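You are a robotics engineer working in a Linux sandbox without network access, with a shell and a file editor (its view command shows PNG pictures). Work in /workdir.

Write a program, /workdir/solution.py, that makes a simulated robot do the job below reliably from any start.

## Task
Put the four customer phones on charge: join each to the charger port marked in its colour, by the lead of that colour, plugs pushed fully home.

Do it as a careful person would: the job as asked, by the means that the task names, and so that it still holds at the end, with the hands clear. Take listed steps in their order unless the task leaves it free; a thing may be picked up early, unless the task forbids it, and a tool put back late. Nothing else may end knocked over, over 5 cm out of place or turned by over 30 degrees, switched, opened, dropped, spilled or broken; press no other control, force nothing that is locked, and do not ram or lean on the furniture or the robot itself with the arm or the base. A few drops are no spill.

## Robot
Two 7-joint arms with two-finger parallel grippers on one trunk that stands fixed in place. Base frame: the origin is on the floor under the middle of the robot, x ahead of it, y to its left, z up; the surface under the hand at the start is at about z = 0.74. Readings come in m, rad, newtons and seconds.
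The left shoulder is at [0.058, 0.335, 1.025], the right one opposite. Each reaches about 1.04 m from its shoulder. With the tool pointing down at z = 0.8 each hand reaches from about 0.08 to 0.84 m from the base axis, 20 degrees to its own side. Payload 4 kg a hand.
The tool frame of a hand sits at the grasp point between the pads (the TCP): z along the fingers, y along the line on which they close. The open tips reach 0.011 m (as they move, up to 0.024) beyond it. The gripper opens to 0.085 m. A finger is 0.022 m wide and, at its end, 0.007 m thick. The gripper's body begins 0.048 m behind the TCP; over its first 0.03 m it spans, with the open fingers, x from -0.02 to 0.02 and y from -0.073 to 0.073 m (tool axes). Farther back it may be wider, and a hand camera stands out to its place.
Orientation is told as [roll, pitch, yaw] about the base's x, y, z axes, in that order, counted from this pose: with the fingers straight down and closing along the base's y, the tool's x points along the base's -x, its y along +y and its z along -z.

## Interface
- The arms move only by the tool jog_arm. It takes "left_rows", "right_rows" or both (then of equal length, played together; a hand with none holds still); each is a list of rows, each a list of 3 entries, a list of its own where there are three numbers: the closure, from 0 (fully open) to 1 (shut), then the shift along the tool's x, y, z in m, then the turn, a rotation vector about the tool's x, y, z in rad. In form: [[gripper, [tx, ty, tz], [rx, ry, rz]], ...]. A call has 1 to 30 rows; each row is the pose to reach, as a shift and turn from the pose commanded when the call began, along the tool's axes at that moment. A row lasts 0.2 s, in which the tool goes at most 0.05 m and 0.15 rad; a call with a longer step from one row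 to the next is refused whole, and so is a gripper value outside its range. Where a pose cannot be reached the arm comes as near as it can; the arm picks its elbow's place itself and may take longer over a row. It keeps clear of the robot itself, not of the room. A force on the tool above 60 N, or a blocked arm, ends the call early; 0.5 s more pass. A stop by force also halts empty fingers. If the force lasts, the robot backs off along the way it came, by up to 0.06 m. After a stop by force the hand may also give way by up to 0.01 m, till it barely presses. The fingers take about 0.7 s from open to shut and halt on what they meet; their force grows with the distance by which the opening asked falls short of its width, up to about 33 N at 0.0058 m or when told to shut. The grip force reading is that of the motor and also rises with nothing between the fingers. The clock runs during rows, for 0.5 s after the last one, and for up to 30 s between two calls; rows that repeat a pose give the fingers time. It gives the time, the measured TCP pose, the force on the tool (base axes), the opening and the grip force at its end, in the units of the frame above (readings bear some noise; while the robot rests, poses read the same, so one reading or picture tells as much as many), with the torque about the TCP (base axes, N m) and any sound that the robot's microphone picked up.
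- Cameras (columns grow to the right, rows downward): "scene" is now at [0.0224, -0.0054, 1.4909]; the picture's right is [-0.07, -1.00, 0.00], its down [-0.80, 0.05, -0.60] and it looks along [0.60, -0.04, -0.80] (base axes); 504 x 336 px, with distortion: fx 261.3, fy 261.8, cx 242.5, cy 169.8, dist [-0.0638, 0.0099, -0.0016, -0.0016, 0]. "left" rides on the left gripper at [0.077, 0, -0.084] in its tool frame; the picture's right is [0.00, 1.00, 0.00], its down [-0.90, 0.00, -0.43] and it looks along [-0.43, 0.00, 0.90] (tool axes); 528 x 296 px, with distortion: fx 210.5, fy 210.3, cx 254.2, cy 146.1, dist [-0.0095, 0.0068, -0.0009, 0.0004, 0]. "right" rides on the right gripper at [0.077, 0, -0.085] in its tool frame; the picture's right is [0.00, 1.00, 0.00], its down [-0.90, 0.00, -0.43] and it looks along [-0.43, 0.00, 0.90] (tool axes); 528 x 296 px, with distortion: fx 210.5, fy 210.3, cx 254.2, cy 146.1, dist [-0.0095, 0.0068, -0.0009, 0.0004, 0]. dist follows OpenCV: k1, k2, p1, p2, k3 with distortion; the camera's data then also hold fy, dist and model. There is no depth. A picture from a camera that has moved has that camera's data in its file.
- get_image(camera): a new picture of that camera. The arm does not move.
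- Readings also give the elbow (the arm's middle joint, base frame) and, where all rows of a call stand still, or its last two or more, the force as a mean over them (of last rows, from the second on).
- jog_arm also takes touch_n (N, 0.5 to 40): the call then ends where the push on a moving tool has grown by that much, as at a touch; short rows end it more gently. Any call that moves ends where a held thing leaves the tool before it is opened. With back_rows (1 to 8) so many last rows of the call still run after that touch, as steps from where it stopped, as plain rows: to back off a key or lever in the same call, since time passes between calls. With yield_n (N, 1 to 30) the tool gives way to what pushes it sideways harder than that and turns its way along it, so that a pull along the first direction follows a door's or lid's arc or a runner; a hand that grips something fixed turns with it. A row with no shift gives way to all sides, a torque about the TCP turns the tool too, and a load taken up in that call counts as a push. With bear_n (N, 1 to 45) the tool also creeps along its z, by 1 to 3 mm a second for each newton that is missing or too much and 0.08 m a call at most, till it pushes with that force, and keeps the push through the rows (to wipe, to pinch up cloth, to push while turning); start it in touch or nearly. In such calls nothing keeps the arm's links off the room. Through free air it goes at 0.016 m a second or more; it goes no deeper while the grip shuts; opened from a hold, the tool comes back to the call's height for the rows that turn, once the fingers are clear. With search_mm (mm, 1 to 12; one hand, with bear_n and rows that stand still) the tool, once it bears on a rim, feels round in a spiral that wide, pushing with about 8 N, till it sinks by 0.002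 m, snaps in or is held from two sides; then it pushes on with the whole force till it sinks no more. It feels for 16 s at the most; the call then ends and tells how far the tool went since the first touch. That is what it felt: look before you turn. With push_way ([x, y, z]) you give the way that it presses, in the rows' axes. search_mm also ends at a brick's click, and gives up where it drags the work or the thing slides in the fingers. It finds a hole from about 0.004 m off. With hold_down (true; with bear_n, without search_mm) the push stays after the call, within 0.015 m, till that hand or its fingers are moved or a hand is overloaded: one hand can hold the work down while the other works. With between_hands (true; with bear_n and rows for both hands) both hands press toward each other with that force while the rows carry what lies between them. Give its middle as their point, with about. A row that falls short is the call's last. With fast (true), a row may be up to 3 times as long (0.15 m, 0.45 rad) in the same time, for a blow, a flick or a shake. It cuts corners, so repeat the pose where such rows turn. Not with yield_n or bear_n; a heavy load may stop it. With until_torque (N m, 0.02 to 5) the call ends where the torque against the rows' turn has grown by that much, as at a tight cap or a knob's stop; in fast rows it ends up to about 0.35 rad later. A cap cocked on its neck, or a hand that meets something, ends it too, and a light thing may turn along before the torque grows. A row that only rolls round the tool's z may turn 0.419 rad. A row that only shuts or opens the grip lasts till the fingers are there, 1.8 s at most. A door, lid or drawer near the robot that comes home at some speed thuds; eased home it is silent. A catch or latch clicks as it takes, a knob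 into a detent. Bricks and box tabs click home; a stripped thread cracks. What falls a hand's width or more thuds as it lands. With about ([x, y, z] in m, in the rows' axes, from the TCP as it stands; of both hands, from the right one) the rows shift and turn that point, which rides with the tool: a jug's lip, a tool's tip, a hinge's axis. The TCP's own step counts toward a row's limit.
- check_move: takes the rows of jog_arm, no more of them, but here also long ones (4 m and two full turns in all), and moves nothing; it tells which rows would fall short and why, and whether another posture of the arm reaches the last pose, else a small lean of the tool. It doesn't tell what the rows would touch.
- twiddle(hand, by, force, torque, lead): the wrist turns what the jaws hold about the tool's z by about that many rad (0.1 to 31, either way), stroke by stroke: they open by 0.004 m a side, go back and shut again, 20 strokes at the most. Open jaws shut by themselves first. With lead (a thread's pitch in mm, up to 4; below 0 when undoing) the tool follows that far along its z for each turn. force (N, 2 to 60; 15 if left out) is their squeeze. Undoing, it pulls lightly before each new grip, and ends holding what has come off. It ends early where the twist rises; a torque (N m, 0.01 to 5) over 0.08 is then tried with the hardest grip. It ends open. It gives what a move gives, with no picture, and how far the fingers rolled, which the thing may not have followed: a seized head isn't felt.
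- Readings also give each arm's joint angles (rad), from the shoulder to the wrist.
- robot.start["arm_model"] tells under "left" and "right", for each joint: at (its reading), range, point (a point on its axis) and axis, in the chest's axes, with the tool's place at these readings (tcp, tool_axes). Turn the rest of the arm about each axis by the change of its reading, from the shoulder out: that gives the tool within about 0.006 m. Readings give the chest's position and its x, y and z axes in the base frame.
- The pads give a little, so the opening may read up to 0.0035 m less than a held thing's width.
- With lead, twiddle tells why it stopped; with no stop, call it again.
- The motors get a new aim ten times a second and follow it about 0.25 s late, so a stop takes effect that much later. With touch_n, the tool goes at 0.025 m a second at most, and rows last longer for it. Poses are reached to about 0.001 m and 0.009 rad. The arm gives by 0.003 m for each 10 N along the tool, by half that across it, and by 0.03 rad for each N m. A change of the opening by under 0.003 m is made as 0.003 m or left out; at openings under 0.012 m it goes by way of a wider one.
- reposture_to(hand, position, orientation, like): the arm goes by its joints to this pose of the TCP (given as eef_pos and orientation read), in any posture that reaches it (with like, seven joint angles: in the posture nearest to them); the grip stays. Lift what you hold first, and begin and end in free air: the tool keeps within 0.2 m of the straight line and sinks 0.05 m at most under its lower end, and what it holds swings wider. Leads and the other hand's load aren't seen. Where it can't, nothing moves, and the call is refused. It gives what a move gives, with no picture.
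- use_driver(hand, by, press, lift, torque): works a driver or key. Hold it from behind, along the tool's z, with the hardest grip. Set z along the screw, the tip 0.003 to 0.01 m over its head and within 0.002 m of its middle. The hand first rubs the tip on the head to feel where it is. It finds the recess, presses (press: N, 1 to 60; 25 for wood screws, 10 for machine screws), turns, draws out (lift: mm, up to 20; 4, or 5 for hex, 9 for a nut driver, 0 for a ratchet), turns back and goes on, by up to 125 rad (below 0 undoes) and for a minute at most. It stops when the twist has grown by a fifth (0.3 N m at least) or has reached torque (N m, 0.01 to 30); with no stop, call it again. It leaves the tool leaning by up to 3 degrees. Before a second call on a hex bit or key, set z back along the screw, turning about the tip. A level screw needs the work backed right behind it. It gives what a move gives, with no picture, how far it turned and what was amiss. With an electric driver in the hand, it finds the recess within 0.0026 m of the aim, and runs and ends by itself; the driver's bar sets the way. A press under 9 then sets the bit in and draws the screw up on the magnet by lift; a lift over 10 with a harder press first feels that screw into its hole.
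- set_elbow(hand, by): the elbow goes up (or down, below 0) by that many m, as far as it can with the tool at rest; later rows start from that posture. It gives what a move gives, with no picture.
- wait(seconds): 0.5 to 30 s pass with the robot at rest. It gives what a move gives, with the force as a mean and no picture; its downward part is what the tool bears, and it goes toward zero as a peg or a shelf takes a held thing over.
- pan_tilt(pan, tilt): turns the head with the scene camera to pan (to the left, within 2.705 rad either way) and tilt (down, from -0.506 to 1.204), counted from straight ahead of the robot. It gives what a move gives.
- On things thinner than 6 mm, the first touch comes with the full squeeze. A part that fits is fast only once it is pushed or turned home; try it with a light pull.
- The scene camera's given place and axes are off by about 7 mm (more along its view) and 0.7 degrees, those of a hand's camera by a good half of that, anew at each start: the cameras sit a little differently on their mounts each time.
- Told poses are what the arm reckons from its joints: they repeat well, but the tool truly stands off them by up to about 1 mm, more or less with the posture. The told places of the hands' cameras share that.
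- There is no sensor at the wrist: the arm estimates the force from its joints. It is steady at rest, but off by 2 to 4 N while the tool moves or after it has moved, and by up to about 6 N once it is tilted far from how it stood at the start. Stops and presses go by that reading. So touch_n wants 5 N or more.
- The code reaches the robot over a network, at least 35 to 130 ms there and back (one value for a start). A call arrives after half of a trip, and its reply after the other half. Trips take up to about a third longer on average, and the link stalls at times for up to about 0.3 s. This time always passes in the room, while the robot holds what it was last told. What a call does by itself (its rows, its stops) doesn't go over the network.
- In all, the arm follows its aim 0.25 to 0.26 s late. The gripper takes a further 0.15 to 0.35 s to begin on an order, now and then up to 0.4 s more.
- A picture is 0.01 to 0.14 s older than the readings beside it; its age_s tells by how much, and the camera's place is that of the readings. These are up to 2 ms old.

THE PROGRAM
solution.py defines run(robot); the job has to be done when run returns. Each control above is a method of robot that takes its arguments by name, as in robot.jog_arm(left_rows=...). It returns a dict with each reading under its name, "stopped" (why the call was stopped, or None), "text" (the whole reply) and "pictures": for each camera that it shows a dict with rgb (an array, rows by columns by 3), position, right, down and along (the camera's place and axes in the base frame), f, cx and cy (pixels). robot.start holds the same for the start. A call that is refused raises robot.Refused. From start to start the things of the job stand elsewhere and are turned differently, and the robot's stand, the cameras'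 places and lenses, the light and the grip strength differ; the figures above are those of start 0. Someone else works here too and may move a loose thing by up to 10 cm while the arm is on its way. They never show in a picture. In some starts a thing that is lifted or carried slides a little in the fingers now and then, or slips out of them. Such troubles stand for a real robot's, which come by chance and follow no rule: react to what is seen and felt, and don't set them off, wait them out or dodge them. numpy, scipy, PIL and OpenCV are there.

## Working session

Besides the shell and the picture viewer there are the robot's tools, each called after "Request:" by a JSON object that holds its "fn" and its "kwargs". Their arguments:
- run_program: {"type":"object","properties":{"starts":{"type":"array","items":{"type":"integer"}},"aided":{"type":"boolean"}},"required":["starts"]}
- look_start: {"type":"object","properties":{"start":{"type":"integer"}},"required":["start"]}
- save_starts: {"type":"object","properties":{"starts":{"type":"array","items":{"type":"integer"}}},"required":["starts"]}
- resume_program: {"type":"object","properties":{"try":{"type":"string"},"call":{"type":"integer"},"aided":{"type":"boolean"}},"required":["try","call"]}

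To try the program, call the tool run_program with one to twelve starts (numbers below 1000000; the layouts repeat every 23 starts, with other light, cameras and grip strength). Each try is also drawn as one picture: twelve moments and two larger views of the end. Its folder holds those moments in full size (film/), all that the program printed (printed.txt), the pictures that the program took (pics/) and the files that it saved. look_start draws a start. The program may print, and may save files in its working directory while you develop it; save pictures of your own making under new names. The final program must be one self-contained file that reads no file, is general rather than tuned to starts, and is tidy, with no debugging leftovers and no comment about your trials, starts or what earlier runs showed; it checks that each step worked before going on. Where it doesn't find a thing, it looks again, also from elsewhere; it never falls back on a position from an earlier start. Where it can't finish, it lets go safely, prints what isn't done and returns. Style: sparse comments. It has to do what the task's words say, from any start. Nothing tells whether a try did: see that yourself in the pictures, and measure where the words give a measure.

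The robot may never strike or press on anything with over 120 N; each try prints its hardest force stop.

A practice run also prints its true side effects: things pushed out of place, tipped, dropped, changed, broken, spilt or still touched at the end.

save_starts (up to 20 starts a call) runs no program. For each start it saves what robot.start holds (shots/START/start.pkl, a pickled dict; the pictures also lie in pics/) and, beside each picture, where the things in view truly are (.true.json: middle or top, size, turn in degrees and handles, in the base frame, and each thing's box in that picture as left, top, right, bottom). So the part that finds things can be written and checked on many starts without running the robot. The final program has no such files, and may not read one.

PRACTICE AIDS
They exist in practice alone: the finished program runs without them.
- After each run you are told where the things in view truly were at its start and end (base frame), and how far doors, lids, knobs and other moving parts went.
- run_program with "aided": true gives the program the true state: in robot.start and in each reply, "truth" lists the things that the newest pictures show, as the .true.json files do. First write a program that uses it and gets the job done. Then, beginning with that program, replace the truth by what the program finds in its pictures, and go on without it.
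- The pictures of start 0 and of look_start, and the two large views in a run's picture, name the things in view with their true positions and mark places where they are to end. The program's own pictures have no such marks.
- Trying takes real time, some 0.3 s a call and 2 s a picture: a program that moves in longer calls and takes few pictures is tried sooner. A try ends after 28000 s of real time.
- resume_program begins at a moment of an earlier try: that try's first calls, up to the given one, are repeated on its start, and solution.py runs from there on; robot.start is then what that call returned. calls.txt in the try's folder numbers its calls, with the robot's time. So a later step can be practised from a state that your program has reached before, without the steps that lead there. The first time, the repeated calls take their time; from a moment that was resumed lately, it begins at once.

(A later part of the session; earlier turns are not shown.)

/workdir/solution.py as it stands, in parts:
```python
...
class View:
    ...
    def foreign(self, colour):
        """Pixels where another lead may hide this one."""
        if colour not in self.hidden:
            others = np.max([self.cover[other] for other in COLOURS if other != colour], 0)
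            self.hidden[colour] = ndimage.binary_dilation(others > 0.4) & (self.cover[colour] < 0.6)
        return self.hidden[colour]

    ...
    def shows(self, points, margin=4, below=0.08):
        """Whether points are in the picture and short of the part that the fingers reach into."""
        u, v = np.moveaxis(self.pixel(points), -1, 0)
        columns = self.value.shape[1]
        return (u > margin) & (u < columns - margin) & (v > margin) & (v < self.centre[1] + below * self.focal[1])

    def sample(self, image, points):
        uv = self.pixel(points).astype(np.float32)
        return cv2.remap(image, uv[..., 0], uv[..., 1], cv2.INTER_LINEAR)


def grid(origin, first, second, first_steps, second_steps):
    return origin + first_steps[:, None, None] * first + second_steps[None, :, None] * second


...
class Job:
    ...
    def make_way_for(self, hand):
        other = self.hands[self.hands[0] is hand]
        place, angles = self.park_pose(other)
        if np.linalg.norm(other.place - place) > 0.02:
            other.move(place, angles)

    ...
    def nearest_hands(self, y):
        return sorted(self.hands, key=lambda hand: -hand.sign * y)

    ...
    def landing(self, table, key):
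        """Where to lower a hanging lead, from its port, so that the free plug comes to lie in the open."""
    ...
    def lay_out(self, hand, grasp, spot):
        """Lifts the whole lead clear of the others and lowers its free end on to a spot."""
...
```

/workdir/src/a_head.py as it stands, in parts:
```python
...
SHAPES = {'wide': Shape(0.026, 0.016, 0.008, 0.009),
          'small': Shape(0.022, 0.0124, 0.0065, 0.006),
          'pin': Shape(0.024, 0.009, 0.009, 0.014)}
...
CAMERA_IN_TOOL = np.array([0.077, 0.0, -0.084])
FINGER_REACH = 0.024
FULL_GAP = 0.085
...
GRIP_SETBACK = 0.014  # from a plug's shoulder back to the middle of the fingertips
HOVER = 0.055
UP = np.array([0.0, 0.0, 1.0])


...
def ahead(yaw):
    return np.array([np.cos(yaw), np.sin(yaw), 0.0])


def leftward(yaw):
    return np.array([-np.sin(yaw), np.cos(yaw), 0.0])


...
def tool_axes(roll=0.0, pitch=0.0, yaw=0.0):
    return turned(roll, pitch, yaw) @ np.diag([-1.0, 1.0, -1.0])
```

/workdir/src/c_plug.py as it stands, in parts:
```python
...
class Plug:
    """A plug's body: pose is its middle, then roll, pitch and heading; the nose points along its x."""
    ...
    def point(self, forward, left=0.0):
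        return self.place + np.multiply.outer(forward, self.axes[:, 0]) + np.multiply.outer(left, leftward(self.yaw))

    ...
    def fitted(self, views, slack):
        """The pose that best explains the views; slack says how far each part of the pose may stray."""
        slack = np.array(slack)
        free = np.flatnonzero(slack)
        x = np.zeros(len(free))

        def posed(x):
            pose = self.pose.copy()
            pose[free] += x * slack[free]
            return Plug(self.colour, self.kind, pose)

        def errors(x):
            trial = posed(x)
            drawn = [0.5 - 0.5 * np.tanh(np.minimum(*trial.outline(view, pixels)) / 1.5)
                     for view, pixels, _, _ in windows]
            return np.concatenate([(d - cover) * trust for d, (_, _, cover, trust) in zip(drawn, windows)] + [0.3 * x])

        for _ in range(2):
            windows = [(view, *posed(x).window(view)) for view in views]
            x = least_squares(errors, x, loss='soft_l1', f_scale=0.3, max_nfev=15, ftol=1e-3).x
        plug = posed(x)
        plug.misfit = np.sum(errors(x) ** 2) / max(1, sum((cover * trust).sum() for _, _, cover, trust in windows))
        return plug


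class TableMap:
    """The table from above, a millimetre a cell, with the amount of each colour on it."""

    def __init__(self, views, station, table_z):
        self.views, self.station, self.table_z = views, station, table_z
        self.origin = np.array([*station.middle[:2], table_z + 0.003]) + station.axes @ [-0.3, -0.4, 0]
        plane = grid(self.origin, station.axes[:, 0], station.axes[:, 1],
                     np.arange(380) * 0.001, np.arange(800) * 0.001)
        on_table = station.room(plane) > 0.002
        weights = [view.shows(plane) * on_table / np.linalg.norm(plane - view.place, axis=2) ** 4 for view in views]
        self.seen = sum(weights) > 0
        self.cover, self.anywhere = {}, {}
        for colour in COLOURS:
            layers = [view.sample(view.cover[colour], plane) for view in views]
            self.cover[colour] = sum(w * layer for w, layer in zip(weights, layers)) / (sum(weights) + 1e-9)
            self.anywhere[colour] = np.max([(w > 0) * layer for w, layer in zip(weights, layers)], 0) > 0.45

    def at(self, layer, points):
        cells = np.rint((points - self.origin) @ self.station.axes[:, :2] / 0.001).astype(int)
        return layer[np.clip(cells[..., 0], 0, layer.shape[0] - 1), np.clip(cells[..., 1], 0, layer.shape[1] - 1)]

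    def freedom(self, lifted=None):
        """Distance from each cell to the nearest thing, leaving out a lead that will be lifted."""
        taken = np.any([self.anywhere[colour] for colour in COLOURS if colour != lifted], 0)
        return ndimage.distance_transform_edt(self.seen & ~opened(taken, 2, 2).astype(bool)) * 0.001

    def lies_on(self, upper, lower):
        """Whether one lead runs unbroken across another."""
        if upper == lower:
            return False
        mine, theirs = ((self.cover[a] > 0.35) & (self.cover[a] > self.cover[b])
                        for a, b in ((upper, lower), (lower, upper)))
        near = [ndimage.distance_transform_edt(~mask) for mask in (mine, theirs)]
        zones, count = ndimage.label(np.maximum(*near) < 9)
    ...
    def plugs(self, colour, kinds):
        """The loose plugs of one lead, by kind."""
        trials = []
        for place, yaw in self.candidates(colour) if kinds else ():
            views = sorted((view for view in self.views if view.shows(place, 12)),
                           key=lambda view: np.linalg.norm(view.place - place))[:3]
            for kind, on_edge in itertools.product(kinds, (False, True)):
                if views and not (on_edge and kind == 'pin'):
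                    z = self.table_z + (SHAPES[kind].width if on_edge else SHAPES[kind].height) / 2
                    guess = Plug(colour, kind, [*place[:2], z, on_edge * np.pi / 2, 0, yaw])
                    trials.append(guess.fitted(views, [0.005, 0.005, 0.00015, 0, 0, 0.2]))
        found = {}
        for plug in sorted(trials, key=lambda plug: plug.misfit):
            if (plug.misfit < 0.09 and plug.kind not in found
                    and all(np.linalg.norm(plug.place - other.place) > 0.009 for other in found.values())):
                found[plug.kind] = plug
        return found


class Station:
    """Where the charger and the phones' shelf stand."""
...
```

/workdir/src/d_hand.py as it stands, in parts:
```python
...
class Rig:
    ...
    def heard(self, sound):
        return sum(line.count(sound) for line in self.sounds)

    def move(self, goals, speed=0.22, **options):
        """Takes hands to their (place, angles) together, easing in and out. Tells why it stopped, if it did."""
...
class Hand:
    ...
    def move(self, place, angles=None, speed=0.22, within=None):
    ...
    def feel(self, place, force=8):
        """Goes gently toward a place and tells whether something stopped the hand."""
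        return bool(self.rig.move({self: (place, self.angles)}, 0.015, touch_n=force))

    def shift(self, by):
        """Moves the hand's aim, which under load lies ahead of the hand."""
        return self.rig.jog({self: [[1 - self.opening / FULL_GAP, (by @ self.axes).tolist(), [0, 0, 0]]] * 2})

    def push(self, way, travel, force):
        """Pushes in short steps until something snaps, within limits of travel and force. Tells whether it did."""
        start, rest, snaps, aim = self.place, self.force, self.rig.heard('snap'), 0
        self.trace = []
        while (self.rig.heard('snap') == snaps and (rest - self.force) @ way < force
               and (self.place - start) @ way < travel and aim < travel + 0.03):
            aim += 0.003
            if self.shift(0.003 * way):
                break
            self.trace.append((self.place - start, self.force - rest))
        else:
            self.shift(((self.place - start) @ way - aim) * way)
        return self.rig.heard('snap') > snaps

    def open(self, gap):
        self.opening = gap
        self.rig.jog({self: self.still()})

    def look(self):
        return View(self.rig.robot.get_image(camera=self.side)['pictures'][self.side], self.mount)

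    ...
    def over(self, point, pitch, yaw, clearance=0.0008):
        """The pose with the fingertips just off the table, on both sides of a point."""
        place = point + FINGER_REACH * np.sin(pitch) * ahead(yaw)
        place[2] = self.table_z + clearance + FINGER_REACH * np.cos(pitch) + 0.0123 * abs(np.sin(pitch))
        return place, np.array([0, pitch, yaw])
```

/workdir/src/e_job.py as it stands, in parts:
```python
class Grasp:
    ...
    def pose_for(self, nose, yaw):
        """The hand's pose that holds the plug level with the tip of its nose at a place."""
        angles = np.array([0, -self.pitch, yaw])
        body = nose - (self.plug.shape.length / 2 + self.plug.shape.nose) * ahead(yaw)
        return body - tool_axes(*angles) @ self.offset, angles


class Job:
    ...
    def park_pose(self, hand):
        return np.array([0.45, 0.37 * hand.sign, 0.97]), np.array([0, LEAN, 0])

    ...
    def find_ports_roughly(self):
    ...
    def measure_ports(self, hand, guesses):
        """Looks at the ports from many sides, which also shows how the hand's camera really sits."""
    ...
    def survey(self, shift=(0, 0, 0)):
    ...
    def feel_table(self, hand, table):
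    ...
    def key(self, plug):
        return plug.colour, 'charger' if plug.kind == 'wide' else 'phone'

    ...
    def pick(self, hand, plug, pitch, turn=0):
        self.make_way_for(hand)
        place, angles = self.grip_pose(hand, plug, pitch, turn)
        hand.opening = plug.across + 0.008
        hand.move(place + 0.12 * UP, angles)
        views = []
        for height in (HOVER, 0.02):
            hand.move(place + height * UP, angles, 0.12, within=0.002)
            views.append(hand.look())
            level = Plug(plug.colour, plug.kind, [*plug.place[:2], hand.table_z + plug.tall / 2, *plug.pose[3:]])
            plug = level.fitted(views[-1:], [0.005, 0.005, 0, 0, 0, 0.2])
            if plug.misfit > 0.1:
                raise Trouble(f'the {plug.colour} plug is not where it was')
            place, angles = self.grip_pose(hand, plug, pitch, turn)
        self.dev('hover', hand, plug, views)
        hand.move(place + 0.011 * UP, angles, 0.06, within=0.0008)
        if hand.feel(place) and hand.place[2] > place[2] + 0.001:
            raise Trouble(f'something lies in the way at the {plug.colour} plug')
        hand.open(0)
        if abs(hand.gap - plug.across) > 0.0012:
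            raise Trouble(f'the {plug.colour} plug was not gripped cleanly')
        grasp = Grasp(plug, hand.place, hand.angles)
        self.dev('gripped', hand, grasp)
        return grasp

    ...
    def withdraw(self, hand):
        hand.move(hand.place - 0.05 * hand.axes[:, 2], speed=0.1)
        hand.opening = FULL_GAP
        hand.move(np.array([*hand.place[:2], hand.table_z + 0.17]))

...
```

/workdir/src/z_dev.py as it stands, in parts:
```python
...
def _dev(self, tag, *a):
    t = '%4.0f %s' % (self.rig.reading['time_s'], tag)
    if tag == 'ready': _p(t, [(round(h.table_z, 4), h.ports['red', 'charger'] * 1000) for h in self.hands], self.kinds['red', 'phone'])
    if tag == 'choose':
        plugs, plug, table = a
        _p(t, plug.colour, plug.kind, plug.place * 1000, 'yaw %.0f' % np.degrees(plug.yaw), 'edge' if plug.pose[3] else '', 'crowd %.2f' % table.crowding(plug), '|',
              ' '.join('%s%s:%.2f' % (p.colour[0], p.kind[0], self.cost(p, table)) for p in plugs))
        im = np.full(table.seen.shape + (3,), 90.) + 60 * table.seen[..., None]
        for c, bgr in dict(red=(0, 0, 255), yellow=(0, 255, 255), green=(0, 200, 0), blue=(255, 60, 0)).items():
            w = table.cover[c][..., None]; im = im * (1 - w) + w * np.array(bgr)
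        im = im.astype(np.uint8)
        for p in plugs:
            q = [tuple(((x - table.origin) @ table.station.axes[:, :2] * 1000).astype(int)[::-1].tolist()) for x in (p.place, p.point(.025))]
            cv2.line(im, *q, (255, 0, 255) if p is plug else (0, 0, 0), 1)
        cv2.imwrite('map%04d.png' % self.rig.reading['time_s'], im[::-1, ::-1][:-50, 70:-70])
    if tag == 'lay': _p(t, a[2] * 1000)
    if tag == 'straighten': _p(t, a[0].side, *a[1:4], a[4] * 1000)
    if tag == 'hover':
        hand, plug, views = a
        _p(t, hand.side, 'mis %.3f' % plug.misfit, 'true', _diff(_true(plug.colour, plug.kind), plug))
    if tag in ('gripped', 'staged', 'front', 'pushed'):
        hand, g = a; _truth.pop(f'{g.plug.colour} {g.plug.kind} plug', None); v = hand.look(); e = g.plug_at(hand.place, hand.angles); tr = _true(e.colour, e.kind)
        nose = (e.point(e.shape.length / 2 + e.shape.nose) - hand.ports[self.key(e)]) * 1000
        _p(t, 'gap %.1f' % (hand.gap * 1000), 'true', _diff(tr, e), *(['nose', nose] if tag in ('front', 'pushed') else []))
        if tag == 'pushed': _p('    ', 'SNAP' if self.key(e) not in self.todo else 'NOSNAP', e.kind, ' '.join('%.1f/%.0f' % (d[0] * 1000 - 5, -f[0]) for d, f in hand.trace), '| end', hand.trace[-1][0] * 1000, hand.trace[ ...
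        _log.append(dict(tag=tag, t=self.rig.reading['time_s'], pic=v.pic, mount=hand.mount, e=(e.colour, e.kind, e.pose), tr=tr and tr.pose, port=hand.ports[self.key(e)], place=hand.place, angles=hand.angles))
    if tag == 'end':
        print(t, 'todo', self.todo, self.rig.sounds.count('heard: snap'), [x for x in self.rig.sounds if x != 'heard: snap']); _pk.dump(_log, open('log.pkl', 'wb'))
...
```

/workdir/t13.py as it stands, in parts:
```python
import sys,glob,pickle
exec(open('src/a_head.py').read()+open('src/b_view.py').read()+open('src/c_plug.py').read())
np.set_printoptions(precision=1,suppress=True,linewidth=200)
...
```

```bash
cd /workdir && python - <<'E'
p='src/a_head.py'; s=open(p).read()
s=s.replace("FINGER_REACH = 0.024","FINGER_REACH = 0.0233").replace("HOVER = 0.055\n","HOVER = 0.055\nTAIL_GAP = 0.0075  # lets the fingers pass a plug's tail but not its body\n")
open(p,'w').write(s)

p='src/c_plug.py'; s=open(p).read()
s=s.replace('''        return plug


class TableMap:''','''        return plug

    def lying(self, views, table_z, z_slack=0.0):
        """The best fit near this place of the plug lying flat or on its edge."""
        fits = []
        for roll in (0,) if self.kind == 'pin' else (0, np.pi / 2):
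            z = table_z + (self.shape.width if roll else self.shape.height) / 2
            guess = Plug(self.colour, self.kind, [*self.place[:2], z, roll, 0, self.yaw])
            fits.append(guess.fitted(views, [0.005, 0.005, z_slack, 0, 0, 0.2]))
        return min(fits, key=lambda plug: plug.misfit * (1 + 0.5 * plug.on_edge))

    def ends(self, view):
        """How far ahead of their expected places the body's front and back appear."""
        length, width, height, _ = self.shape
        steps, offsets = np.arange(-0.012, 0.012, 0.00025), []
        for sign, lefts in ((1, np.linspace(-1, 1, 5) * (width / 2 - 0.002)), (-1, np.array([-1, 1]) * (width / 2 - 0.0012))):
            edge = self.point(sign * length / 2) + sign * height / 2 * self.axes[:, 2]
            strip = view.sample(view.chroma[self.colour], grid(edge, sign * self.axes[:, 0], self.axes[:, 1], steps, lefts))
            fall = -np.gradient(ndimage.gaussian_filter1d(strip.mean(1), 3))
            weights = np.maximum(fall - fall.max() / 2, 0) * (np.abs(steps - steps[np.argmax(fall)]) < 0.003)
            offsets.append(sign * np.average(steps, weights=weights + 1e-9))
        return np.array(offsets)

    def showing(self, views):
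        """How much of the back half of the body has its colour, in the better views."""
        spots = grid(self.place, self.axes[:, 0], self.axes[:, 1],
                     np.linspace(-0.4, 0, 5) * self.shape.length, np.linspace(-0.3, 0.3, 5) * self.shape.width)
        shares = []
        for view in views:
            clear = view.sample(1 - view.foreign(self.colour).astype(np.float32), spots)
            if view.shows(self.place) and clear.mean() > 0.3:
                shares.append(np.average(view.sample(view.cover[self.colour], spots), weights=clear))
        return np.median(shares) if shares else 0


class TableMap:''')
a=s.index("            for kind, on_edge in itertools.product(kinds"); b=s.index("        found = {}\n        for plug in sorted(trials")
s=s[:a]+'''            trials += [Plug(colour, kind, [*place, 0, 0, yaw]).lying(views, self.table_z, 0.001) for kind in kinds if views]
'''+s[b:]
s=s.replace('''            if (plug.misfit < 0.09 and plug.kind not in found
''','''            if (plug.misfit < 0.12 and plug.kind not in found and plug.place[2] < self.table_z + 0.013
''')
open(p,'w').write(s)

p='src/d_hand.py'; s=open(p).read()
a=s.index("    def push("); b=s.index("    def open(")
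s=s[:a]+'''    def push(self, way, travel, force, ease=0.00025):
        """Pushes in short steps, giving way sideways, till a plug snaps in or out or a limit is reached."""
        start, rest, sounds = self.place, self.force, len(self.rig.sounds)
        aim, load = start, np.zeros(3)
        self.trace = []
        while (not any('snap' in line or 'pop' in line for line in self.rig.sounds[sounds:]) and -load @ way < force
               and (self.place - start) @ way < travel and (aim - start) @ way < travel + 0.035):
            aside = np.clip(ease * (load - (load @ way) * way), -0.001, 0.001) * (-load @ way > 5)
            aim = aim + 0.003 * way + aside
            if self.shift(0.003 * way + aside):
                return
            load = self.force - rest
            self.trace.append((self.place - start, load))
        self.shift(self.place - aim)

    def play(self, way):
        """How far the hand follows a small swing of its aim; a plug in a socket holds it back."""
        places = []
        for by in (0.003, -0.006, 0.003):
            self.shift(by * way)
            places.append(self.place)
        return (places[0] - places[1]) @ way

'''+s[b:]
open(p,'w').write(s)
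E
cat > e12.py <<'E'
def put_down(self, hand, grasp, spot):
    plug = grasp.plug
    goal, angles = hand.over(spot, -grasp.pitch, 0, 0.0015)
    hand.move(np.array([*goal[:2], max(hand.place[2], goal[2] + 0.03)]), angles, 0.1)
    hand.move(goal + 0.012 * UP, angles, 0.1)
    hand.feel(goal)
    hand.open(plug.shape.width + 0.012)
    self.withdraw(hand)

def drive_home(self, hand, key, pitch, squeeze):
    shape, yaw = SHAPES[self.kinds[key]], self.station.yaw
    angles = np.array([0, pitch, yaw])
    home = hand.ports[key] - shape.length * ahead(yaw) - tool_axes(*angles) @ [-0.011, 0, FINGER_REACH - 0.001]
    start = home - (shape.nose + 0.003) * ahead(yaw)
    hand.move(start + 0.02 * UP, angles, 0.1)
    hand.move(start, angles, 0.06, within=0.0006)
    hand.open(TAIL_GAP)
    felt = hand.feel(home + 0.002 * ahead(yaw), 6)
    a = (hand.place - home) * 1000
    if squeeze: hand.open(0)
    sn = self.rig.heard('snap'); p0 = hand.place
    hand.push(ahead(yaw), (home - hand.place) @ ahead(yaw) + 0.004, 42)
    _p('   behind', 'felt', felt, a, 'gap %.1f' % (hand.gap * 1000), 'SNAP' if self.rig.heard('snap') > sn else 'NOSNAP', ' '.join('%.1f/%.0f' % ((d + p0 - home)[0] * 1000, -f[0]) for d, f in hand.trace), hand.trace[-1][1])
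    hand.look(); _p('   true', _truth[f'{key[0]} {self.kinds[key]} plug']['centre'])
    hand.open(0.02)

def run(robot):
    self = job = Job(robot)
    guesses = self.find_ports_roughly()
    for hand in self.hands:
        self.measure_ports(hand, guesses); guesses = hand.ports; hand.move(*self.park_pose(hand))
    self.station = Station(guesses)
    table = self.survey()
    for hand in self.hands: self.feel_table(hand, table)
    hand = self.hands[0]; X = ahead(self.station.yaw); yaw = self.station.yaw
    for pitch, ease, dz in ((-.35, 0, 0), (-.35, .00025, 0), (-.12, 0, 0), (-.12, .00025, 0), (-.35, .00025, .0035), (-.35, .00025, 'behind')):
        try:
            table = self.survey(); self.rig.move({h: self.park_pose(h) for h in self.hands})
            plug = table.plugs('green', ['small', 'wide'])['small']; key = self.key(plug); port = hand.ports[key]
            grasp = self.pick(hand, plug, pitch)
            hand.move(hand.place + .075 * UP, speed=.1)
            hand.move(*grasp.pose_for(port - .04 * X + .035 * UP, yaw), .1)
            hand.move(*grasp.pose_for(port - .04 * X, yaw), .1)
            hand.move(*grasp.pose_for(port - .005 * X + (0 if dz == 'behind' else dz) * UP, yaw), .06, within=.0005)
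            self.dev('front', hand, grasp); sn = self.rig.heard('snap')
            hand.push(X, .005 + .006 + .0035, 6 if dz == 'behind' else 12 if dz else 26, ease)
            ok = self.rig.heard('snap') > sn
            _p('>>', pitch, ease, dz, 'SNAP' if ok else 'NOSNAP', ' '.join('%.1f/%.0f' % (d[0] * 1000 - 5, -f[0]) for d, f in hand.trace), hand.trace[-1][0] * 1000, hand.trace[-1][1])
            _p('   play %.1f %.1f' % (hand.play(leftward(yaw)) * 1000, hand.play(UP) * 1000))
            self.dev('gripped', hand, grasp)
            if dz == 'behind':
                hand.open(.022); drive_home(self, hand, key, pitch, True); self.withdraw(hand); break
            hand.push(-X, .012, 28)
            _p('   pull', ' '.join('%.1f/%.0f' % (d[0] * 1000, f[0]) for d, f in hand.trace), self.rig.sounds[-1:])
            hand.move(hand.place - .03 * X, speed=.06); hand.move(hand.place + .03 * UP, speed=.1)
            put_down(self, hand, grasp, np.array([.6, self.station.middle[1] + .16, .74]))
        except (Trouble, KeyError) as t:
            _p('>> trouble', t); hand.open(.03); self.withdraw(hand)
E
python - <<'E'
p='/workdir/src/e_job.py'; s=open(p).read()
s=s.replace('''            level = Plug(plug.colour, plug.kind, [*plug.place[:2], hand.table_z + plug.tall / 2, *plug.pose[3:]])
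            plug = level.fitted(views[-1:], [0.005, 0.005, 0, 0, 0, 0.2])
''','''            plug = plug.lying(views[-1:], hand.table_z)
''').replace("hand.opening = plug.across + 0.008","hand.opening = plug.shape.width + 0.008")
open(p,'w').write(s)
E
cat src/[a-z]_*.py e12.py > solution.py
```

```text
(no output)
```

Request:
{"fn": "run_program", "kwargs": {"starts": [4,1,0], "aided": true}}

```text
start 4: the program ran to its end; ended at 241 s after 168 calls; force stops 0; side effects: none; picture: runs/022_start4/film.png
truly, at the start (base frame, m): green charging lead middle [0.596, 0.121, 0.742]; green wide plug middle [0.671, 0.178, 0.744], turned -69.0 degrees; green small plug middle [0.69, 0.129, 0.743], turned -69.0 degrees; red charging lead middle [0.539, -0.048, 0.742]; red wide plug middle [0.6, 0.022, 0.744], turned -57.0 degrees; red small plug middle [0.629, -0.021, 0.743], turned -57.0 degrees; yellow charging lead middle [0.498, -0.083, 0.743]; yellow wide plug middle [0.59, -0.068, 0.745], turned -98.0 degrees; yellow pin plug middle [0.587, -0.121, 0.744], turned -98.0 degrees; blue charging lead middle [0.531, -0.227, 0.742]; blue wide plug middle [0.625, -0.221, 0.744], turned -102.0 degrees; blue pin plug middle [0.617, -0.272, 0.744], turned -102.0 degrees; inner frame middle [0.485, 0.342, 0.759], turned -90.0 degrees; teal battery middle [0.569, 0.342, 0.758], turned -90.0 degrees; frame rest middle [0.569, 0.342, 0.75], turned -90.0 degrees; rose gold cover middle [0.651, 0.342, 0.759], turned -90.0 degrees
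truly, at the end (base frame, m): green charging lead middle [0.529, 0.136, 0.743]; green wide plug middle [0.62, 0.104, 0.744], turned -119.0 degrees; green small plug middle [0.602, 0.11, 0.752], turned -88.0 degrees; red charging lead middle [0.54, -0.049, 0.742]; red wide plug middle [0.602, 0.019, 0.744], turned -55.0 degrees; red small plug middle [0.629, -0.021, 0.743], turned -57.0 degrees; yellow charging lead middle [0.498, -0.083, 0.743]; yellow wide plug middle [0.59, -0.068, 0.745], turned -98.0 degrees; yellow pin plug middle [0.587, -0.121, 0.744], turned -98.0 degrees; blue charging lead middle [0.531, -0.227, 0.742]; blue wide plug middle [0.625, -0.221, 0.744], turned -102.0 degrees; blue pin plug middle [0.617, -0.272, 0.744], turned -102.0 degrees; inner frame middle [0.485, 0.342, 0.759], turned -90.0 degrees; shield can middle [0.467, 0.496, 0.757], turned -90.0 degrees; teal battery middle [0.569, 0.342, 0.758], turned -90.0 degrees; yellow sim card middle [0.511, 0.496, 0.756], turned -90.0 degrees

start 1: the program ran to its end; ended at 483 s after 371 calls; force stops 0; side effects: none; picture: runs/022_start1/film.png
truly, at the start (base frame, m): green charging lead middle [0.507, 0.147, 0.742]; green wide plug middle [0.57, 0.216, 0.744], turned -58.0 degrees; green small plug middle [0.598, 0.172, 0.743], turned -58.0 degrees; red charging lead middle [0.468, 0.066, 0.742]; red wide plug middle [0.557, 0.091, 0.744], turned -91.0 degrees; red small plug middle [0.558, 0.039, 0.743], turned -91.0 degrees; yellow charging lead middle [0.462, -0.022, 0.742]; yellow wide plug middle [0.555, -0.012, 0.744], turned -100.0 degrees; yellow pin plug middle [0.549, -0.064, 0.744], turned -100.0 degrees; blue charging lead middle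 [0.448, -0.157, 0.742]; blue wide plug middle [0.542, -0.157, 0.744], turned -106.0 degrees; blue pin plug middle [0.531, -0.208, 0.744], turned -106.0 degrees; inner frame middle [0.485, 0.392, 0.759], turned -90.0 degrees; teal battery middle [0.569, 0.392, 0.758], turned -90.0 degrees; frame rest middle [0.569, 0.392, 0.75], turned -90.0 degrees; red customer phone middle [0.796, 0.141, 0.795], turned -90.0 degrees
truly, at the end (base frame, m): green charging lead middle [0.623, -0.052, 0.754]; green wide plug middle [0.64, 0.034, 0.744], turned 176.0 degrees; green small plug middle [0.708, -0.048, 0.789], turned 92.0 degrees; red charging lead middle [0.466, 0.066, 0.742]; red wide plug middle [0.554, 0.094, 0.744], turned -88.0 degrees; red small plug middle [0.558, 0.039, 0.743], turned -90.0 degrees; yellow charging lead middle [0.462, -0.022, 0.742]; yellow wide plug middle [0.556, -0.013, 0.744], turned -100.0 degrees; yellow pin plug middle [0.549, -0.064, 0.744], turned -101.0 degrees; blue charging lead middle [0.448, -0.157, 0.742]; blue wide plug middle [0.542, -0.157, 0.744], turned -106.0 degrees; blue pin plug middle [0.531, -0.208, 0.744], turned -106.0 degrees; green customer phone middle [0.799, -0.047, 0.795], turned -90.0 degrees; yellow customer phone middle [0.783, -0.141, 0.798], turned -90.0 degrees; blue customer phone middle [0.781, 0.047, 0.797], turned -90.0 degrees; red customer phone middle [0.796, 0.141, 0.795], turned -90.0 degrees

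start 0: the program ran to its end; ended at 227 s after 171 calls; force stops 0; side effects: none; picture: runs/022_start0/film.png
truly, at the start (base frame, m): green charging lead middle [0.564, 0.187, 0.742]; green wide plug middle [0.633, 0.25, 0.744], turned -64.0 degrees; green small plug middle [0.657, 0.203, 0.743], turned -64.0 degrees; red charging lead middle [0.502, 0.071, 0.742]; red wide plug middle [0.594, 0.081, 0.744], turned -100.0 degrees; red small plug middle [0.586, 0.03, 0.743], turned -100.0 degrees; yellow charging lead middle [0.5, -0.087, 0.742]; yellow wide plug middle [0.563, -0.018, 0.744], turned -59.0 degrees; yellow pin plug middle [0.593, -0.061, 0.744], turned -59.0 degrees; blue charging lead middle [0.494, -0.177, 0.742]; blue wide plug middle [0.588, -0.177, 0.744], turned -106.0 degrees; blue pin plug middle [0.577, -0.228, 0.744], turned -106.0 degrees; inner frame middle [0.485, 0.392, 0.759], turned -90.0 degrees; teal battery middle [0.569, 0.392, 0.758], turned -90.0 degrees; frame rest middle [0.569, 0.392, 0.75], turned -90.0 degrees; rose gold cover middle [0.651, 0.392, 0.759], turned -90.0 degrees
truly, at the end (base frame, m): green charging lead middle [0.519, 0.178, 0.743]; green wide plug middle [0.61, 0.153, 0.744], turned -115.0 degrees; green small plug middle [0.597, 0.16, 0.752], turned -84.0 degrees; red charging lead middle [0.502, 0.071, 0.742]; red wide plug middle [0.594, 0.081, 0.744], turned -100.0 degrees; red small plug middle [0.586, 0.03, 0.743], turned -100.0 degrees; yellow charging lead middle [0.5, -0.087, 0.742]; yellow wide plug middle [0.563, -0.018, 0.744], turned -59.0 degrees; yellow pin plug middle [0.593, -0.061, 0.744], turned -59.0 degrees; blue charging lead middle [0.494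, -0.177, 0.742]; blue wide plug middle [0.588, -0.177, 0.744], turned -106.0 degrees; blue pin plug middle [0.577, -0.228, 0.744], turned -106.0 degrees; inner frame middle [0.485, 0.392, 0.759], turned -90.0 degrees; teal battery middle [0.569, 0.392, 0.758], turned -90.0 degrees; frame rest middle [0.569, 0.392, 0.75], turned -90.0 degrees; small parts rest middle [0.489, 0.57, 0.748], turned -90.0 degrees
```

```bash
cd /workdir && for s in 4 1 0; do echo == $s; grep -v -E "hover" runs/022_start$s/full.txt | cut -c1-200; done
```

```text
== 4
 106 gripped gap 12.0 true [ 0.4 -0.6  0.7] p0
 118 front gap 12.0 true [0.1 0.5 0.3] p0 nose [-4.8 -0.1  0.5]
>> -0.35 0 0 SNAP -2.2/-3 0.0/1 1.0/2 1.5/7 1.9/13 3.5/15 6.1/15 [11.1 -0.8 -1.5] [-14.6   4.5   1.9]
   play 1.4 2.6
 134 gripped gap 12.0 true [-0.2 -0.5  1. ] p-5
   pull -0.4/6 -0.8/11 -1.0/15 -3.2/14 -15.0/2 ['heard: pop']
>> trouble 'small'
>> trouble 'small'
>> trouble 'small'
>> trouble 'small'
>> trouble 'small'
== 1
 106 gripped gap 11.9 true [ 0.2 -0.1  0.9] p0
 116 front gap 11.9 true [0.7 0.3 0. ] p-0 nose [-4.9 -0.1 -0. ]
>> -0.35 0 0 SNAP -1.8/-0 0.0/2 1.3/5 2.3/10 4.5/10 6.6/13 [11.6 -0.5  0.2] [-13.2   3.3   3.9]
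   play 1.6 3.2
 129 gripped gap 11.9 true [0.6 0.5 0.7] p-0
   pull -0.7/2 -0.9/8 -3.0/9 -11.6/1 ['heard: pop']
 171 gripped gap 7.2 true [ 0.6 -0.2 -0.1] p0
 180 front gap 6.8 true [ 1.6 -0.7  1. ] p-0 nose [-4.9  0.5  0. ]
>> -0.35 0.00025 0 NOSNAP -2.6/1 -1.7/6 -1.6/12 -1.5/17 -1.4/20 -1.1/24 -0.7/29 [ 4.3 -0.2  1.2] [-28.8   5.1   4. ]
   play 1.4 2.9
 194 gripped gap 6.8 true [ 0.8 -0.6 -0.3] p-1
   pull -3.0/3 -4.7/2 -8.1/3 -10.8/3 -13.7/3 ['heard: pop']
 238 gripped gap 11.9 true [-1.4 -0.   0.9] p0
 249 front gap 11.9 true [-1.8  0.1  0.9] p0 nose [-5.4  0.2 -0.7]
>> -0.12 0 0 SNAP -2.1/0 0.6/2 1.4/6 2.4/10 5.5/9 [10.5 -0.2  0.3] [-9.3  2.4  3.3]
   play 1.7 3.2
 262 gripped gap 11.9 true [-1.2  0.3  0.7] p-0
   pull -1.1/4 -1.3/10 -3.4/9 -11.7/0 ['heard: pop']
 305 gripped gap 11.9 true [-1.2 -0.2  0.9] p0
 316 front gap 11.9 true [-1.3 -0.4  0.4] p0 nose [-4.9  0.5  0.7]
>> -0.12 0.00025 0 SNAP -2.1/0 -0.1/2 1.0/5 1.7/10 4.7/10 [ 9.7 -0.4 -0.9] [-10.1   2.2   1.1]
   play 1.7 2.5
 329 gripped gap 11.9 true [-1.4  0.2  0.8] p0
   pull -1.2/6 -1.4/10 -3.2/10 -12.0/1 ['heard: pop']
 371 gripped gap 11.9 true [-2.1 -0.1  0.8] p0
 382 front gap 11.9 true [-2.  -0.1  0.8] p0 nose [-5.2  0.4  3.4]
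>> -0.35 0.00025 0.0035 NOSNAP -2.0/-0 0.1/3 0.3/9 0.4/14 [ 5.4 -1.1 -0.3] [-13.5   3.6   2.3]
   play 5.5 1.8
 393 gripped gap 11.9 true [-2.3 -0.4  1.8] p-4
   pull -2.9/1 -5.3/0 -8.4/1 -11.4/0 -14.9/-0 ['heard: pop']
 436 gripped gap 11.9 true [-1.7  0.2  0.9] p0
 445 front gap 11.9 true [-1.9  0.2  0.2] p0 nose [-5.3 -0.   0. ]
>> -0.35 0.00025 behind NOSNAP -1.6/-0 0.5/2 1.8/7 [ 6.8 -0.5  0.6] [-6.7  1.3  1.3]
   play 1.9 2.9
 455 gripped gap 11.9 true [-1.5 -0.3  0.9] p2
   behind felt True [-4.8  0.  -1.9] gap 5.8 NOSNAP -4.9/5 -4.5/8 -2.8/8 -2.6/12 -2.3/18 -2.1/22 -2.0/25 -1.5/28 -1.2/33 -0.8/34 -0.5/34 -0.1/35 0.1/35 [-35.2   6.2   1.6]
   true [0.708, -0.048, 0.789]
== 0
  99 gripped gap 12.1 true [0.5 0.8 0.8] p0
 110 front gap 12.1 true [1.  1.  0.4] p0 nose [-4.5  0.2 -0.1]
>> -0.35 0 0 NOSNAP -2.1/-0 -0.2/1 1.3/4 1.9/9 2.7/14 3.7/17 4.9/19 6.2/22 8.1/23 10.0/26 [15.  -0.6 -3.3] [-25.5   8.    2.2]
   play 1.3 3.0
 127 gripped gap 12.1 true [-4.2  1.5  1.6] p-9
   pull -1.4/3 -1.5/9 -8.8/2 -11.1/1 -14.6/2 []
>> trouble 'small'
>> trouble 'small'
>> trouble 'small'
>> trouble 'small'
>> trouble 'small'
```

```bash
cd /workdir && python - <<'E'
p='src/d_hand.py'; s=open(p).read()
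s=s.replace('''            aside = np.clip(ease * (load - (load @ way) * way), -0.001, 0.001) * (-load @ way > 5)
''','''            side = np.cross(UP, way)
            aside = (np.clip(ease * load @ side, -0.001, 0.001) * (-load @ way > 5) * side
                     + np.clip(keep * (start - self.place)[2], -0.0012, 0.0012) * UP)
''').replace("ease=0.00025)","ease=0.00025, keep=1)")
open(p,'w').write(s)
E
cat > e12.py <<'E'
def put_down(self, hand, grasp, spot):
    plug = grasp.plug
    goal, angles = hand.over(spot, -grasp.pitch, 0, 0.0015)
    hand.move(np.array([*goal[:2], max(hand.place[2], goal[2] + 0.03)]), angles, 0.1)
    hand.move(goal + 0.012 * UP, angles, 0.1)
    hand.feel(goal)
    hand.open(plug.shape.width + 0.012)
    self.withdraw(hand)

def drive_home(self, key, squeeze):
    hand = self.nearest_hands(self.hands[0].ports[key][1])[0]; self.make_way_for(hand)
    shape, yaw = SHAPES[self.kinds[key]], self.station.yaw
    angles = np.array([0, 0, yaw])
    home = hand.ports[key] - (shape.length + 0.011) * ahead(yaw) + (FINGER_REACH - 0.009) * UP
    start = home - (shape.nose + 0.003) * ahead(yaw)
    hand.opening = 0.018
    hand.move(start + 0.06 * UP, angles)
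    hand.move(start, angles, 0.06, within=0.0006)
    hand.open(TAIL_GAP)
    felt = hand.feel(home + 0.002 * ahead(yaw), 6)
    a = (hand.place - home) * 1000
    if squeeze: hand.open(0)
    sn = self.rig.heard('snap'); p0 = hand.place
    hand.push(ahead(yaw), (home - hand.place) @ ahead(yaw) + 0.004, 42)
    _p('   behind', key, hand.side, 'felt', felt, a, 'gap %.1f' % (hand.gap * 1000), 'SNAP' if self.rig.heard('snap') > sn else 'NOSNAP', ' '.join('%.1f/%.0f' % ((d + p0 - home)[0] * 1000, -f[0]) for d, f in hand.trace), hand.trace[-1][1])
    hand.look(); _p('   true', _truth[f'{key[0]} {self.kinds[key]} plug']['centre'])
    hand.open(0.02); self.withdraw(hand)

def run(robot):
    self = job = Job(robot)
    guesses = self.find_ports_roughly()
    for hand in self.hands:
        self.measure_ports(hand, guesses); guesses = hand.ports; hand.move(*self.park_pose(hand))
    self.station = Station(guesses)
    table = self.survey()
    for hand in self.hands: self.feel_table(hand, table)
    X = ahead(self.station.yaw); yaw = self.station.yaw; y0 = self.station.middle[1]
    for colour, kind, side, pitch, ease, keep, mode in (
            ('yellow', 'wide', 1, -.35, .00025, 1, 'behind'), ('yellow', 'pin', 1, -.35, .00025, 1, 'behind'), ('red', 'wide', 0, -.35, .00025, 1, 'squeeze'), ('red', 'small', 0, -.35, .00025, 1, 'squeeze'),
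            ('green', 'wide', 0, -.35, .00025, 1, 'stay'), ('green', 'small', 0, -.35, .00025, 1, ''), ('green', 'small', 0, -.35, 0, 1, ''), ('green', 'small', 0, -.12, .00025, 1, ''), ('green', 'small', 0, -.35, 0, 0, ''), ('green', 'small', 0, -.35, .00025, 1, 'behind')):
        hand = self.hands[side]
        try:
            table = self.survey(); self.rig.move({h: self.park_pose(h) for h in self.hands})
            plug = table.plugs(colour, [kind])[kind]; key = self.key(plug); port = hand.ports[key]
            if plug.place[1] < -.15: hand = self.hands[1]; port = hand.ports[key]
            grasp = self.pick(hand, plug, pitch)
            if kind == 'wide': self.lay_out(hand, grasp, self.landing(table, key))
            else: hand.move(hand.place + .075 * UP, speed=.1)
            hand.move(*grasp.pose_for(port - .04 * X + .035 * UP, yaw), .1)
            hand.move(*grasp.pose_for(port - .04 * X, yaw), .1)
            hand.move(*grasp.pose_for(port - .005 * X, yaw), .06, within=.0005)
            sn = self.rig.heard('snap')
            hand.push(X, .005 + plug.shape.nose + .0025, 6 if mode in ('behind', 'squeeze') else 26, ease, keep)
            ok = self.rig.heard('snap') > sn
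            _p('>>', colour, kind, hand.side, pitch, ease, keep, mode, 'SNAP' if ok else 'NOSNAP', ' '.join('%.1f/%.0f' % (d[0] * 1000 - 5, -f[0]) for d, f in hand.trace), hand.trace[-1][0] * 1000, hand.trace[-1][1])
            if mode:
                if not ok: _p('   play %.1f' % (hand.play(leftward(yaw)) * 1000))
                hand.open(plug.shape.width + .01); self.withdraw(hand)
                if not ok: drive_home(self, key, mode == 'squeeze')
                continue
            self.dev('gripped', hand, grasp)
            hand.push(-X, .012, 28)
            hand.move(hand.place - .03 * X, speed=.06); hand.move(hand.place + .03 * UP, speed=.1)
            put_down(self, hand, grasp, np.array([.56, y0 - .03, .74]))
        except (Trouble, KeyError) as t:
            _p('>> trouble', colour, kind, t); hand.open(.03); self.withdraw(hand)
E
cat src/[a-z]_*.py e12.py > solution.py
```

```text
(no output)
```

Request:
{"fn": "run_program", "kwargs": {"starts": [4,0], "aided": true}}

```text
start 4: the program ran to its end; ended at 752 s after 547 calls; force stops 0; side effects: none; picture: runs/023_start4/film.png
truly, at the start (base frame, m): green charging lead middle [0.596, 0.121, 0.742]; green wide plug middle [0.671, 0.178, 0.744], turned -69.0 degrees; green small plug middle [0.69, 0.129, 0.743], turned -69.0 degrees; red charging lead middle [0.539, -0.048, 0.742]; red wide plug middle [0.6, 0.022, 0.744], turned -57.0 degrees; red small plug middle [0.629, -0.021, 0.743], turned -57.0 degrees; yellow charging lead middle [0.498, -0.083, 0.743]; yellow wide plug middle [0.59, -0.068, 0.745], turned -98.0 degrees; yellow pin plug middle [0.587, -0.121, 0.744], turned -98.0 degrees; blue charging lead middle [0.531, -0.227, 0.742]; blue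 wide plug middle [0.625, -0.221, 0.744], turned -102.0 degrees; blue pin plug middle [0.617, -0.272, 0.744], turned -102.0 degrees; inner frame middle [0.485, 0.342, 0.759], turned -90.0 degrees; teal battery middle [0.569, 0.342, 0.758], turned -90.0 degrees; frame rest middle [0.569, 0.342, 0.75], turned -90.0 degrees; rose gold cover middle [0.651, 0.342, 0.759], turned -90.0 degrees
truly, at the end (base frame, m): green charging lead middle [0.558, -0.108, 0.764]; green wide plug middle [0.646, -0.144, 0.759], turned -90.0 degrees; green small plug middle [0.622, -0.105, 0.744], turned -93.0 degrees; red charging lead middle [0.567, 0.012, 0.748]; red wide plug middle [0.646, -0.019, 0.758], turned -91.0 degrees; red small plug middle [0.638, 0.072, 0.743], turned -46.0 degrees; yellow charging lead middle [0.6, -0.156, 0.764]; yellow wide plug middle [0.646, -0.081, 0.759], turned -88.0 degrees; yellow pin plug middle [0.714, -0.191, 0.798], turned -90.0 degrees; blue charging lead middle [0.53, -0.227, 0.742]; blue wide plug middle [0.625, -0.221, 0.744], turned -102.0 degrees; blue pin plug middle [0.615, -0.272, 0.744], turned -100.0 degrees; green customer phone middle [0.799, -0.097, 0.795], turned -90.0 degrees; yellow customer phone middle [0.783, -0.191, 0.798], turned -90.0 degrees; blue customer phone middle [0.781, -0.003, 0.797], turned -90.0 degrees; inner frame middle [0.485, 0.342, 0.759], turned -90.0 degrees

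start 0: the program ran to its end; ended at 677 s after 525 calls; force stops 2, the hardest at 60 N; side effects: none; picture: runs/023_start0/film.png
truly, at the start (base frame, m): green charging lead middle [0.564, 0.187, 0.742]; green wide plug middle [0.633, 0.25, 0.744], turned -64.0 degrees; green small plug middle [0.657, 0.203, 0.743], turned -64.0 degrees; red charging lead middle [0.502, 0.071, 0.742]; red wide plug middle [0.594, 0.081, 0.744], turned -100.0 degrees; red small plug middle [0.586, 0.03, 0.743], turned -100.0 degrees; yellow charging lead middle [0.5, -0.087, 0.742]; yellow wide plug middle [0.563, -0.018, 0.744], turned -59.0 degrees; yellow pin plug middle [0.593, -0.061, 0.744], turned -59.0 degrees; blue charging lead middle [0.494, -0.177, 0.742]; blue wide plug middle [0.588, -0.177, 0.744], turned -106.0 degrees; blue pin plug middle [0.577, -0.228, 0.744], turned -106.0 degrees; inner frame middle [0.485, 0.392, 0.759], turned -90.0 degrees; teal battery middle [0.569, 0.392, 0.758], turned -90.0 degrees; frame rest middle [0.569, 0.392, 0.75], turned -90.0 degrees; rose gold cover middle [0.651, 0.392, 0.759], turned -90.0 degrees
truly, at the end (base frame, m): green charging lead middle [0.55, -0.118, 0.749]; green wide plug middle [0.646, -0.094, 0.759], turned -90.0 degrees; green small plug middle [0.622, -0.116, 0.743], turned -100.0 degrees; red charging lead middle [0.628, 0.145, 0.747]; red wide plug middle [0.636, 0.057, 0.744], turned -178.0 degrees; red small plug middle [0.708, 0.139, 0.785], turned -86.0 degrees; yellow charging lead middle [0.6, -0.105, 0.764]; yellow wide plug middle [0.646, -0.031, 0.759], turned -88.0 degrees; yellow pin plug middle [0.714, -0.14, 0.798], turned -90.0 degrees; blue charging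 lead middle [0.494, -0.177, 0.742]; blue wide plug middle [0.588, -0.177, 0.744], turned -106.0 degrees; blue pin plug middle [0.577, -0.228, 0.744], turned -106.0 degrees; green customer phone middle [0.8, -0.047, 0.795], turned -90.0 degrees; yellow customer phone middle [0.783, -0.14, 0.798], turned -90.0 degrees; blue customer phone middle [0.781, 0.047, 0.797], turned -90.0 degrees; inner frame middle [0.485, 0.392, 0.759], turned -90.0 degrees
truly, parts that move: brown return box left side turns from 90 (shut) to 0 (open) degrees: 0 at the start, 0 to 0 on the way, 0 at the end; brown return box left back ear turns from 90 (shut) to 0 (open) degrees: 0 at the start, 0 to 0 on the way, 0 at the end
```

```bash
cd /workdir && for s in 4 0; do echo == $s; grep -v -E "hover|true .* p-?0$" runs/023_start$s/full.txt | cut -c1-220; done
```

```text
== 4
 108 gripped gap 16.0 true [-0.9  0.4  1. ] p2
>> yellow wide right -0.35 0.00025 1 behind NOSNAP -1.8/-0 1.1/-1 2.4/2 3.5/6 4.5/10 [9.5 0.5 0.2] [-9.5 -2.3  2.1]
   play 0.6
   behind ('yellow', 'charger') right felt True [-5.7  0.  -0.1] gap 7.2 SNAP -5.5/4 -5.2/11 -4.3/15 -3.1/17 -2.9/22 -2.9/28 1.2/25 [-25.3  -3.1   3.2]
   true [0.646, -0.081, 0.759]
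>> yellow pin right -0.35 0.00025 1 behind NOSNAP -1.3/1 1.3/1 4.1/1 6.0/3 9.0/3 10.1/6 [15.1 -0.8 -0.1] [-6.2 -0.4  0. ]
   play 2.2
   behind ('yellow', 'phone') right felt True [-3.9  0.8 -0.9] gap 7.2 SNAP -3.5/6 -2.1/9 -0.1/11 2.0/12 [-11.8  -1.    2.8]
   true [0.714, -0.191, 0.798]
>> red wide left -0.35 0.00025 1 squeeze NOSNAP -1.8/0 0.8/-0 2.7/4 4.2/7 [ 9.2 -0.3  0.1] [-7.2  1.3  0.7]
   play 0.6
   behind ('red', 'charger') right felt True [-6.3 -0.3 -0. ] gap 5.6 SNAP -6.1/5 -5.3/10 -4.9/14 -4.7/17 -0.1/16 [-15.9  -1.1   1.1]
   true [0.646, -0.019, 0.758]
>> red small left -0.35 0.00025 1 squeeze NOSNAP -2.0/1 1.4/2 2.6/6 [ 7.6 -0.6  0.3] [-6.2 -1.   0.5]
   play 1.6
   behind ('red', 'phone') left felt False [2.2 0.5 0.7] gap 0.0 NOSNAP 4.6/-1 [ 1.2 -0.7  1.4]
   true [0.638, 0.072, 0.743]
>> green wide left -0.35 0.00025 1 stay SNAP -3.1/0 0.1/1 1.7/4 2.6/8 4.0/10 5.0/12 8.0/12 [13.  -1.1  0.1] [-11.6   2.5   2.6]
 445 gripped gap 12.0 true [-2.4  0.8  3.6] p7
>> green small right -0.35 0.00025 1  NOSNAP -1.1/0 1.5/0 3.5/4 4.7/7 5.7/11 6.6/14 6.8/18 6.9/24 7.4/30 [12.4  0.2 -0.5] [-29.7  -3.1   3.3]
 467 gripped gap 12.0 true [-2.3  0.2  3.2] p6
 511 gripped gap 12.0 true [-1.9 -0.2  1.7] p9
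>> green small left -0.35 0 1  SNAP -1.6/-0 0.7/0 2.8/4 3.6/7 5.1/10 5.6/15 5.8/18 9.4/16 [14.4 -1.4 -1.7] [-16.4   3.9   4.9]
 531 gripped gap 12.0 true [-2.1  0.1  3.5] p4
 575 gripped gap 12.0 true [-0.1 -0.5  1.7] p10
>> green small left -0.12 0.00025 1  NOSNAP -3.4/1 -1.0/2 -1.1/2 1.1/1 3.0/1 3.0/1 5.0/3 5.0/4 5.0/4 4.9/7 5.0/9 5.0/9 5.0/15 5.0/17 5.0/17 5.1/19 5.0/21 [10.   4.4 -1. ] [-21.3   0.6  -1.3]
 604 gripped gap 12.0 true [-0.8 -0.2  2.1] p9
 646 gripped gap 12.0 true [-2.1 -0.5  2.7] p11
>> green small left -0.35 0 0  SNAP -2.1/-1 0.4/-2 2.7/0 3.5/3 3.9/8 5.2/15 5.7/21 5.8/24 9.4/22 [14.4 -1.3  0.4] [-22.1   7.2   4.6]
 665 gripped gap 12.0 true [-2.1 -0.3  2.6] p7
 710 gripped gap 12.0 true [-1.2 -0.6  2.7] p10
>> green small left -0.35 0.00025 1 behind NOSNAP -2.4/-1 0.8/-1 2.6/3 3.6/7 [ 8.6 -0.8  1.3] [-7.5  3.3  6.6]
   play 1.8
   behind ('green', 'phone') right felt True [-4.7  0.1 -1.6] gap 6.8 NOSNAP -2.6/2 0.3/3 4.9/0 [-0.5  0.4 -1.2]
   true [0.714, -0.097, 0.798]
== 0
>> yellow wide right -0.35 0.00025 1 behind NOSNAP -2.0/-0 0.5/2 1.8/5 3.0/9 [8.  0.1 0.7] [-8.8 -1.9  3.7]
   play 0.7
   behind ('yellow', 'charger') right felt True [-5.9  0.7 -0.2] gap 7.1 SNAP -5.5/4 -5.0/8 -4.1/11 -0.6/10 [-9.7 -1.1  1.2]
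   true [0.646, -0.031, 0.759]
>> yellow pin right -0.35 0.00025 1 behind NOSNAP -1.9/1 0.8/1 3.4/2 5.3/4 7.8/5 9.2/8 [14.2  0.6 -0.2] [-7.8 -0.9  1. ]
   play 1.6
   behind ('yellow', 'phone') right felt True [-5.8  1.4 -0.8] gap 7.7 SNAP -5.3/5 -5.0/11 -4.7/16 -4.3/22 -4.2/29 -4.0/34 -3.8/35 -3.7/36 -3.5/37 2.0/35 [-35.   -0.2   8.5]
   true [0.714, -0.14, 0.798]
>> red wide left -0.35 0.00025 1 squeeze NOSNAP -1.3/0 0.4/1 1.9/6 3.0/9 [ 8.  -0.1  0.5] [-9.3  2.6  3.5]
   play 0.6
   behind ('red', 'charger') left felt True [-6.7 -0.8 -0.3] gap 0.0 NOSNAP -6.2/4 [-4.2  0.8  0. ]
   true [0.639, 0.036, 0.751]
>> red small left -0.35 0.00025 1 squeeze NOSNAP -1.4/0 0.2/4 1.4/7 [ 6.4  0.1 -0.3] [-7.3 -0.6 -0.6]
   play 1.3
   behind ('red', 'phone') left felt False [ 1.4  0.1 -0.3] gap 0.0 NOSNAP 5.1/0 [-0.1 -0.2  0. ]
   true [0.709, 0.139, 0.783]
>> green wide left -0.35 0.00025 1 stay SNAP -1.9/1 0.7/3 1.6/6 2.8/9 4.2/12 5.7/15 5.8/19 9.7/16 [14.7  1.  -0.3] [-16.1   1.2   5.1]
 410 gripped gap 12.1 true [-1.6 -0.2  0.3] p2
>> green small right -0.35 0.00025 1  SNAP -2.3/-1 -0.2/1 1.6/5 2.2/8 3.4/11 4.1/16 8.1/15 [13.1  0.9 -0.7] [-14.9  -1.7   4.8]
 466 gripped gap 12.1 true [-0.6 -0.3  1.4] p8
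>> green small left -0.35 0 1  SNAP -2.0/0 0.4/1 2.2/4 3.4/9 3.6/14 4.8/18 7.6/17 9.0/20 [14.  -0.1 -0.9] [-20.4   7.6   6.3]
 485 gripped gap 12.1 true [-1.3  0.8  3.1] p3
 524 gripped gap 12.1 true [ 0.6 -0.2  1.4] p8
>> green small left -0.12 0.00025 1  SNAP -2.1/0 0.5/2 1.6/6 1.7/12 1.9/18 2.0/24 7.5/20 [12.5 -0.1  0.3] [-20.3   4.7   8.4]
 541 gripped gap 12.1 true [-0.5  1.   1.7] p5
 580 gripped gap 12.1 true [0.6 0.2 1.4] p9
>> green small left -0.35 0 0  NOSNAP -3.2/1 0.4/1 1.4/4 1.8/10 2.1/16 2.3/20 2.7/24 4.2/28 [ 9.2 -0.9 -0.7] [-28.1  10.7   5.8]
 597 gripped gap 12.1 true [-1.8  1.   3.4] p2
 636 gripped gap 12.1 true [-0.1 -0.4  1.4] p8
>> green small left -0.35 0.00025 1 behind NOSNAP -2.4/0 0.7/2 1.6/6 1.7/10 [ 6.7 -1.1  1.5] [-10.4   3.    6.8]
   play 2.7
   behind ('green', 'phone') right felt False [1.6 0.  0.6] gap 8.0 NOSNAP 3.7/2 6.3/4 [-3.8 -1.7  0.7]
   true [0.712, -0.058, 0.785]
```

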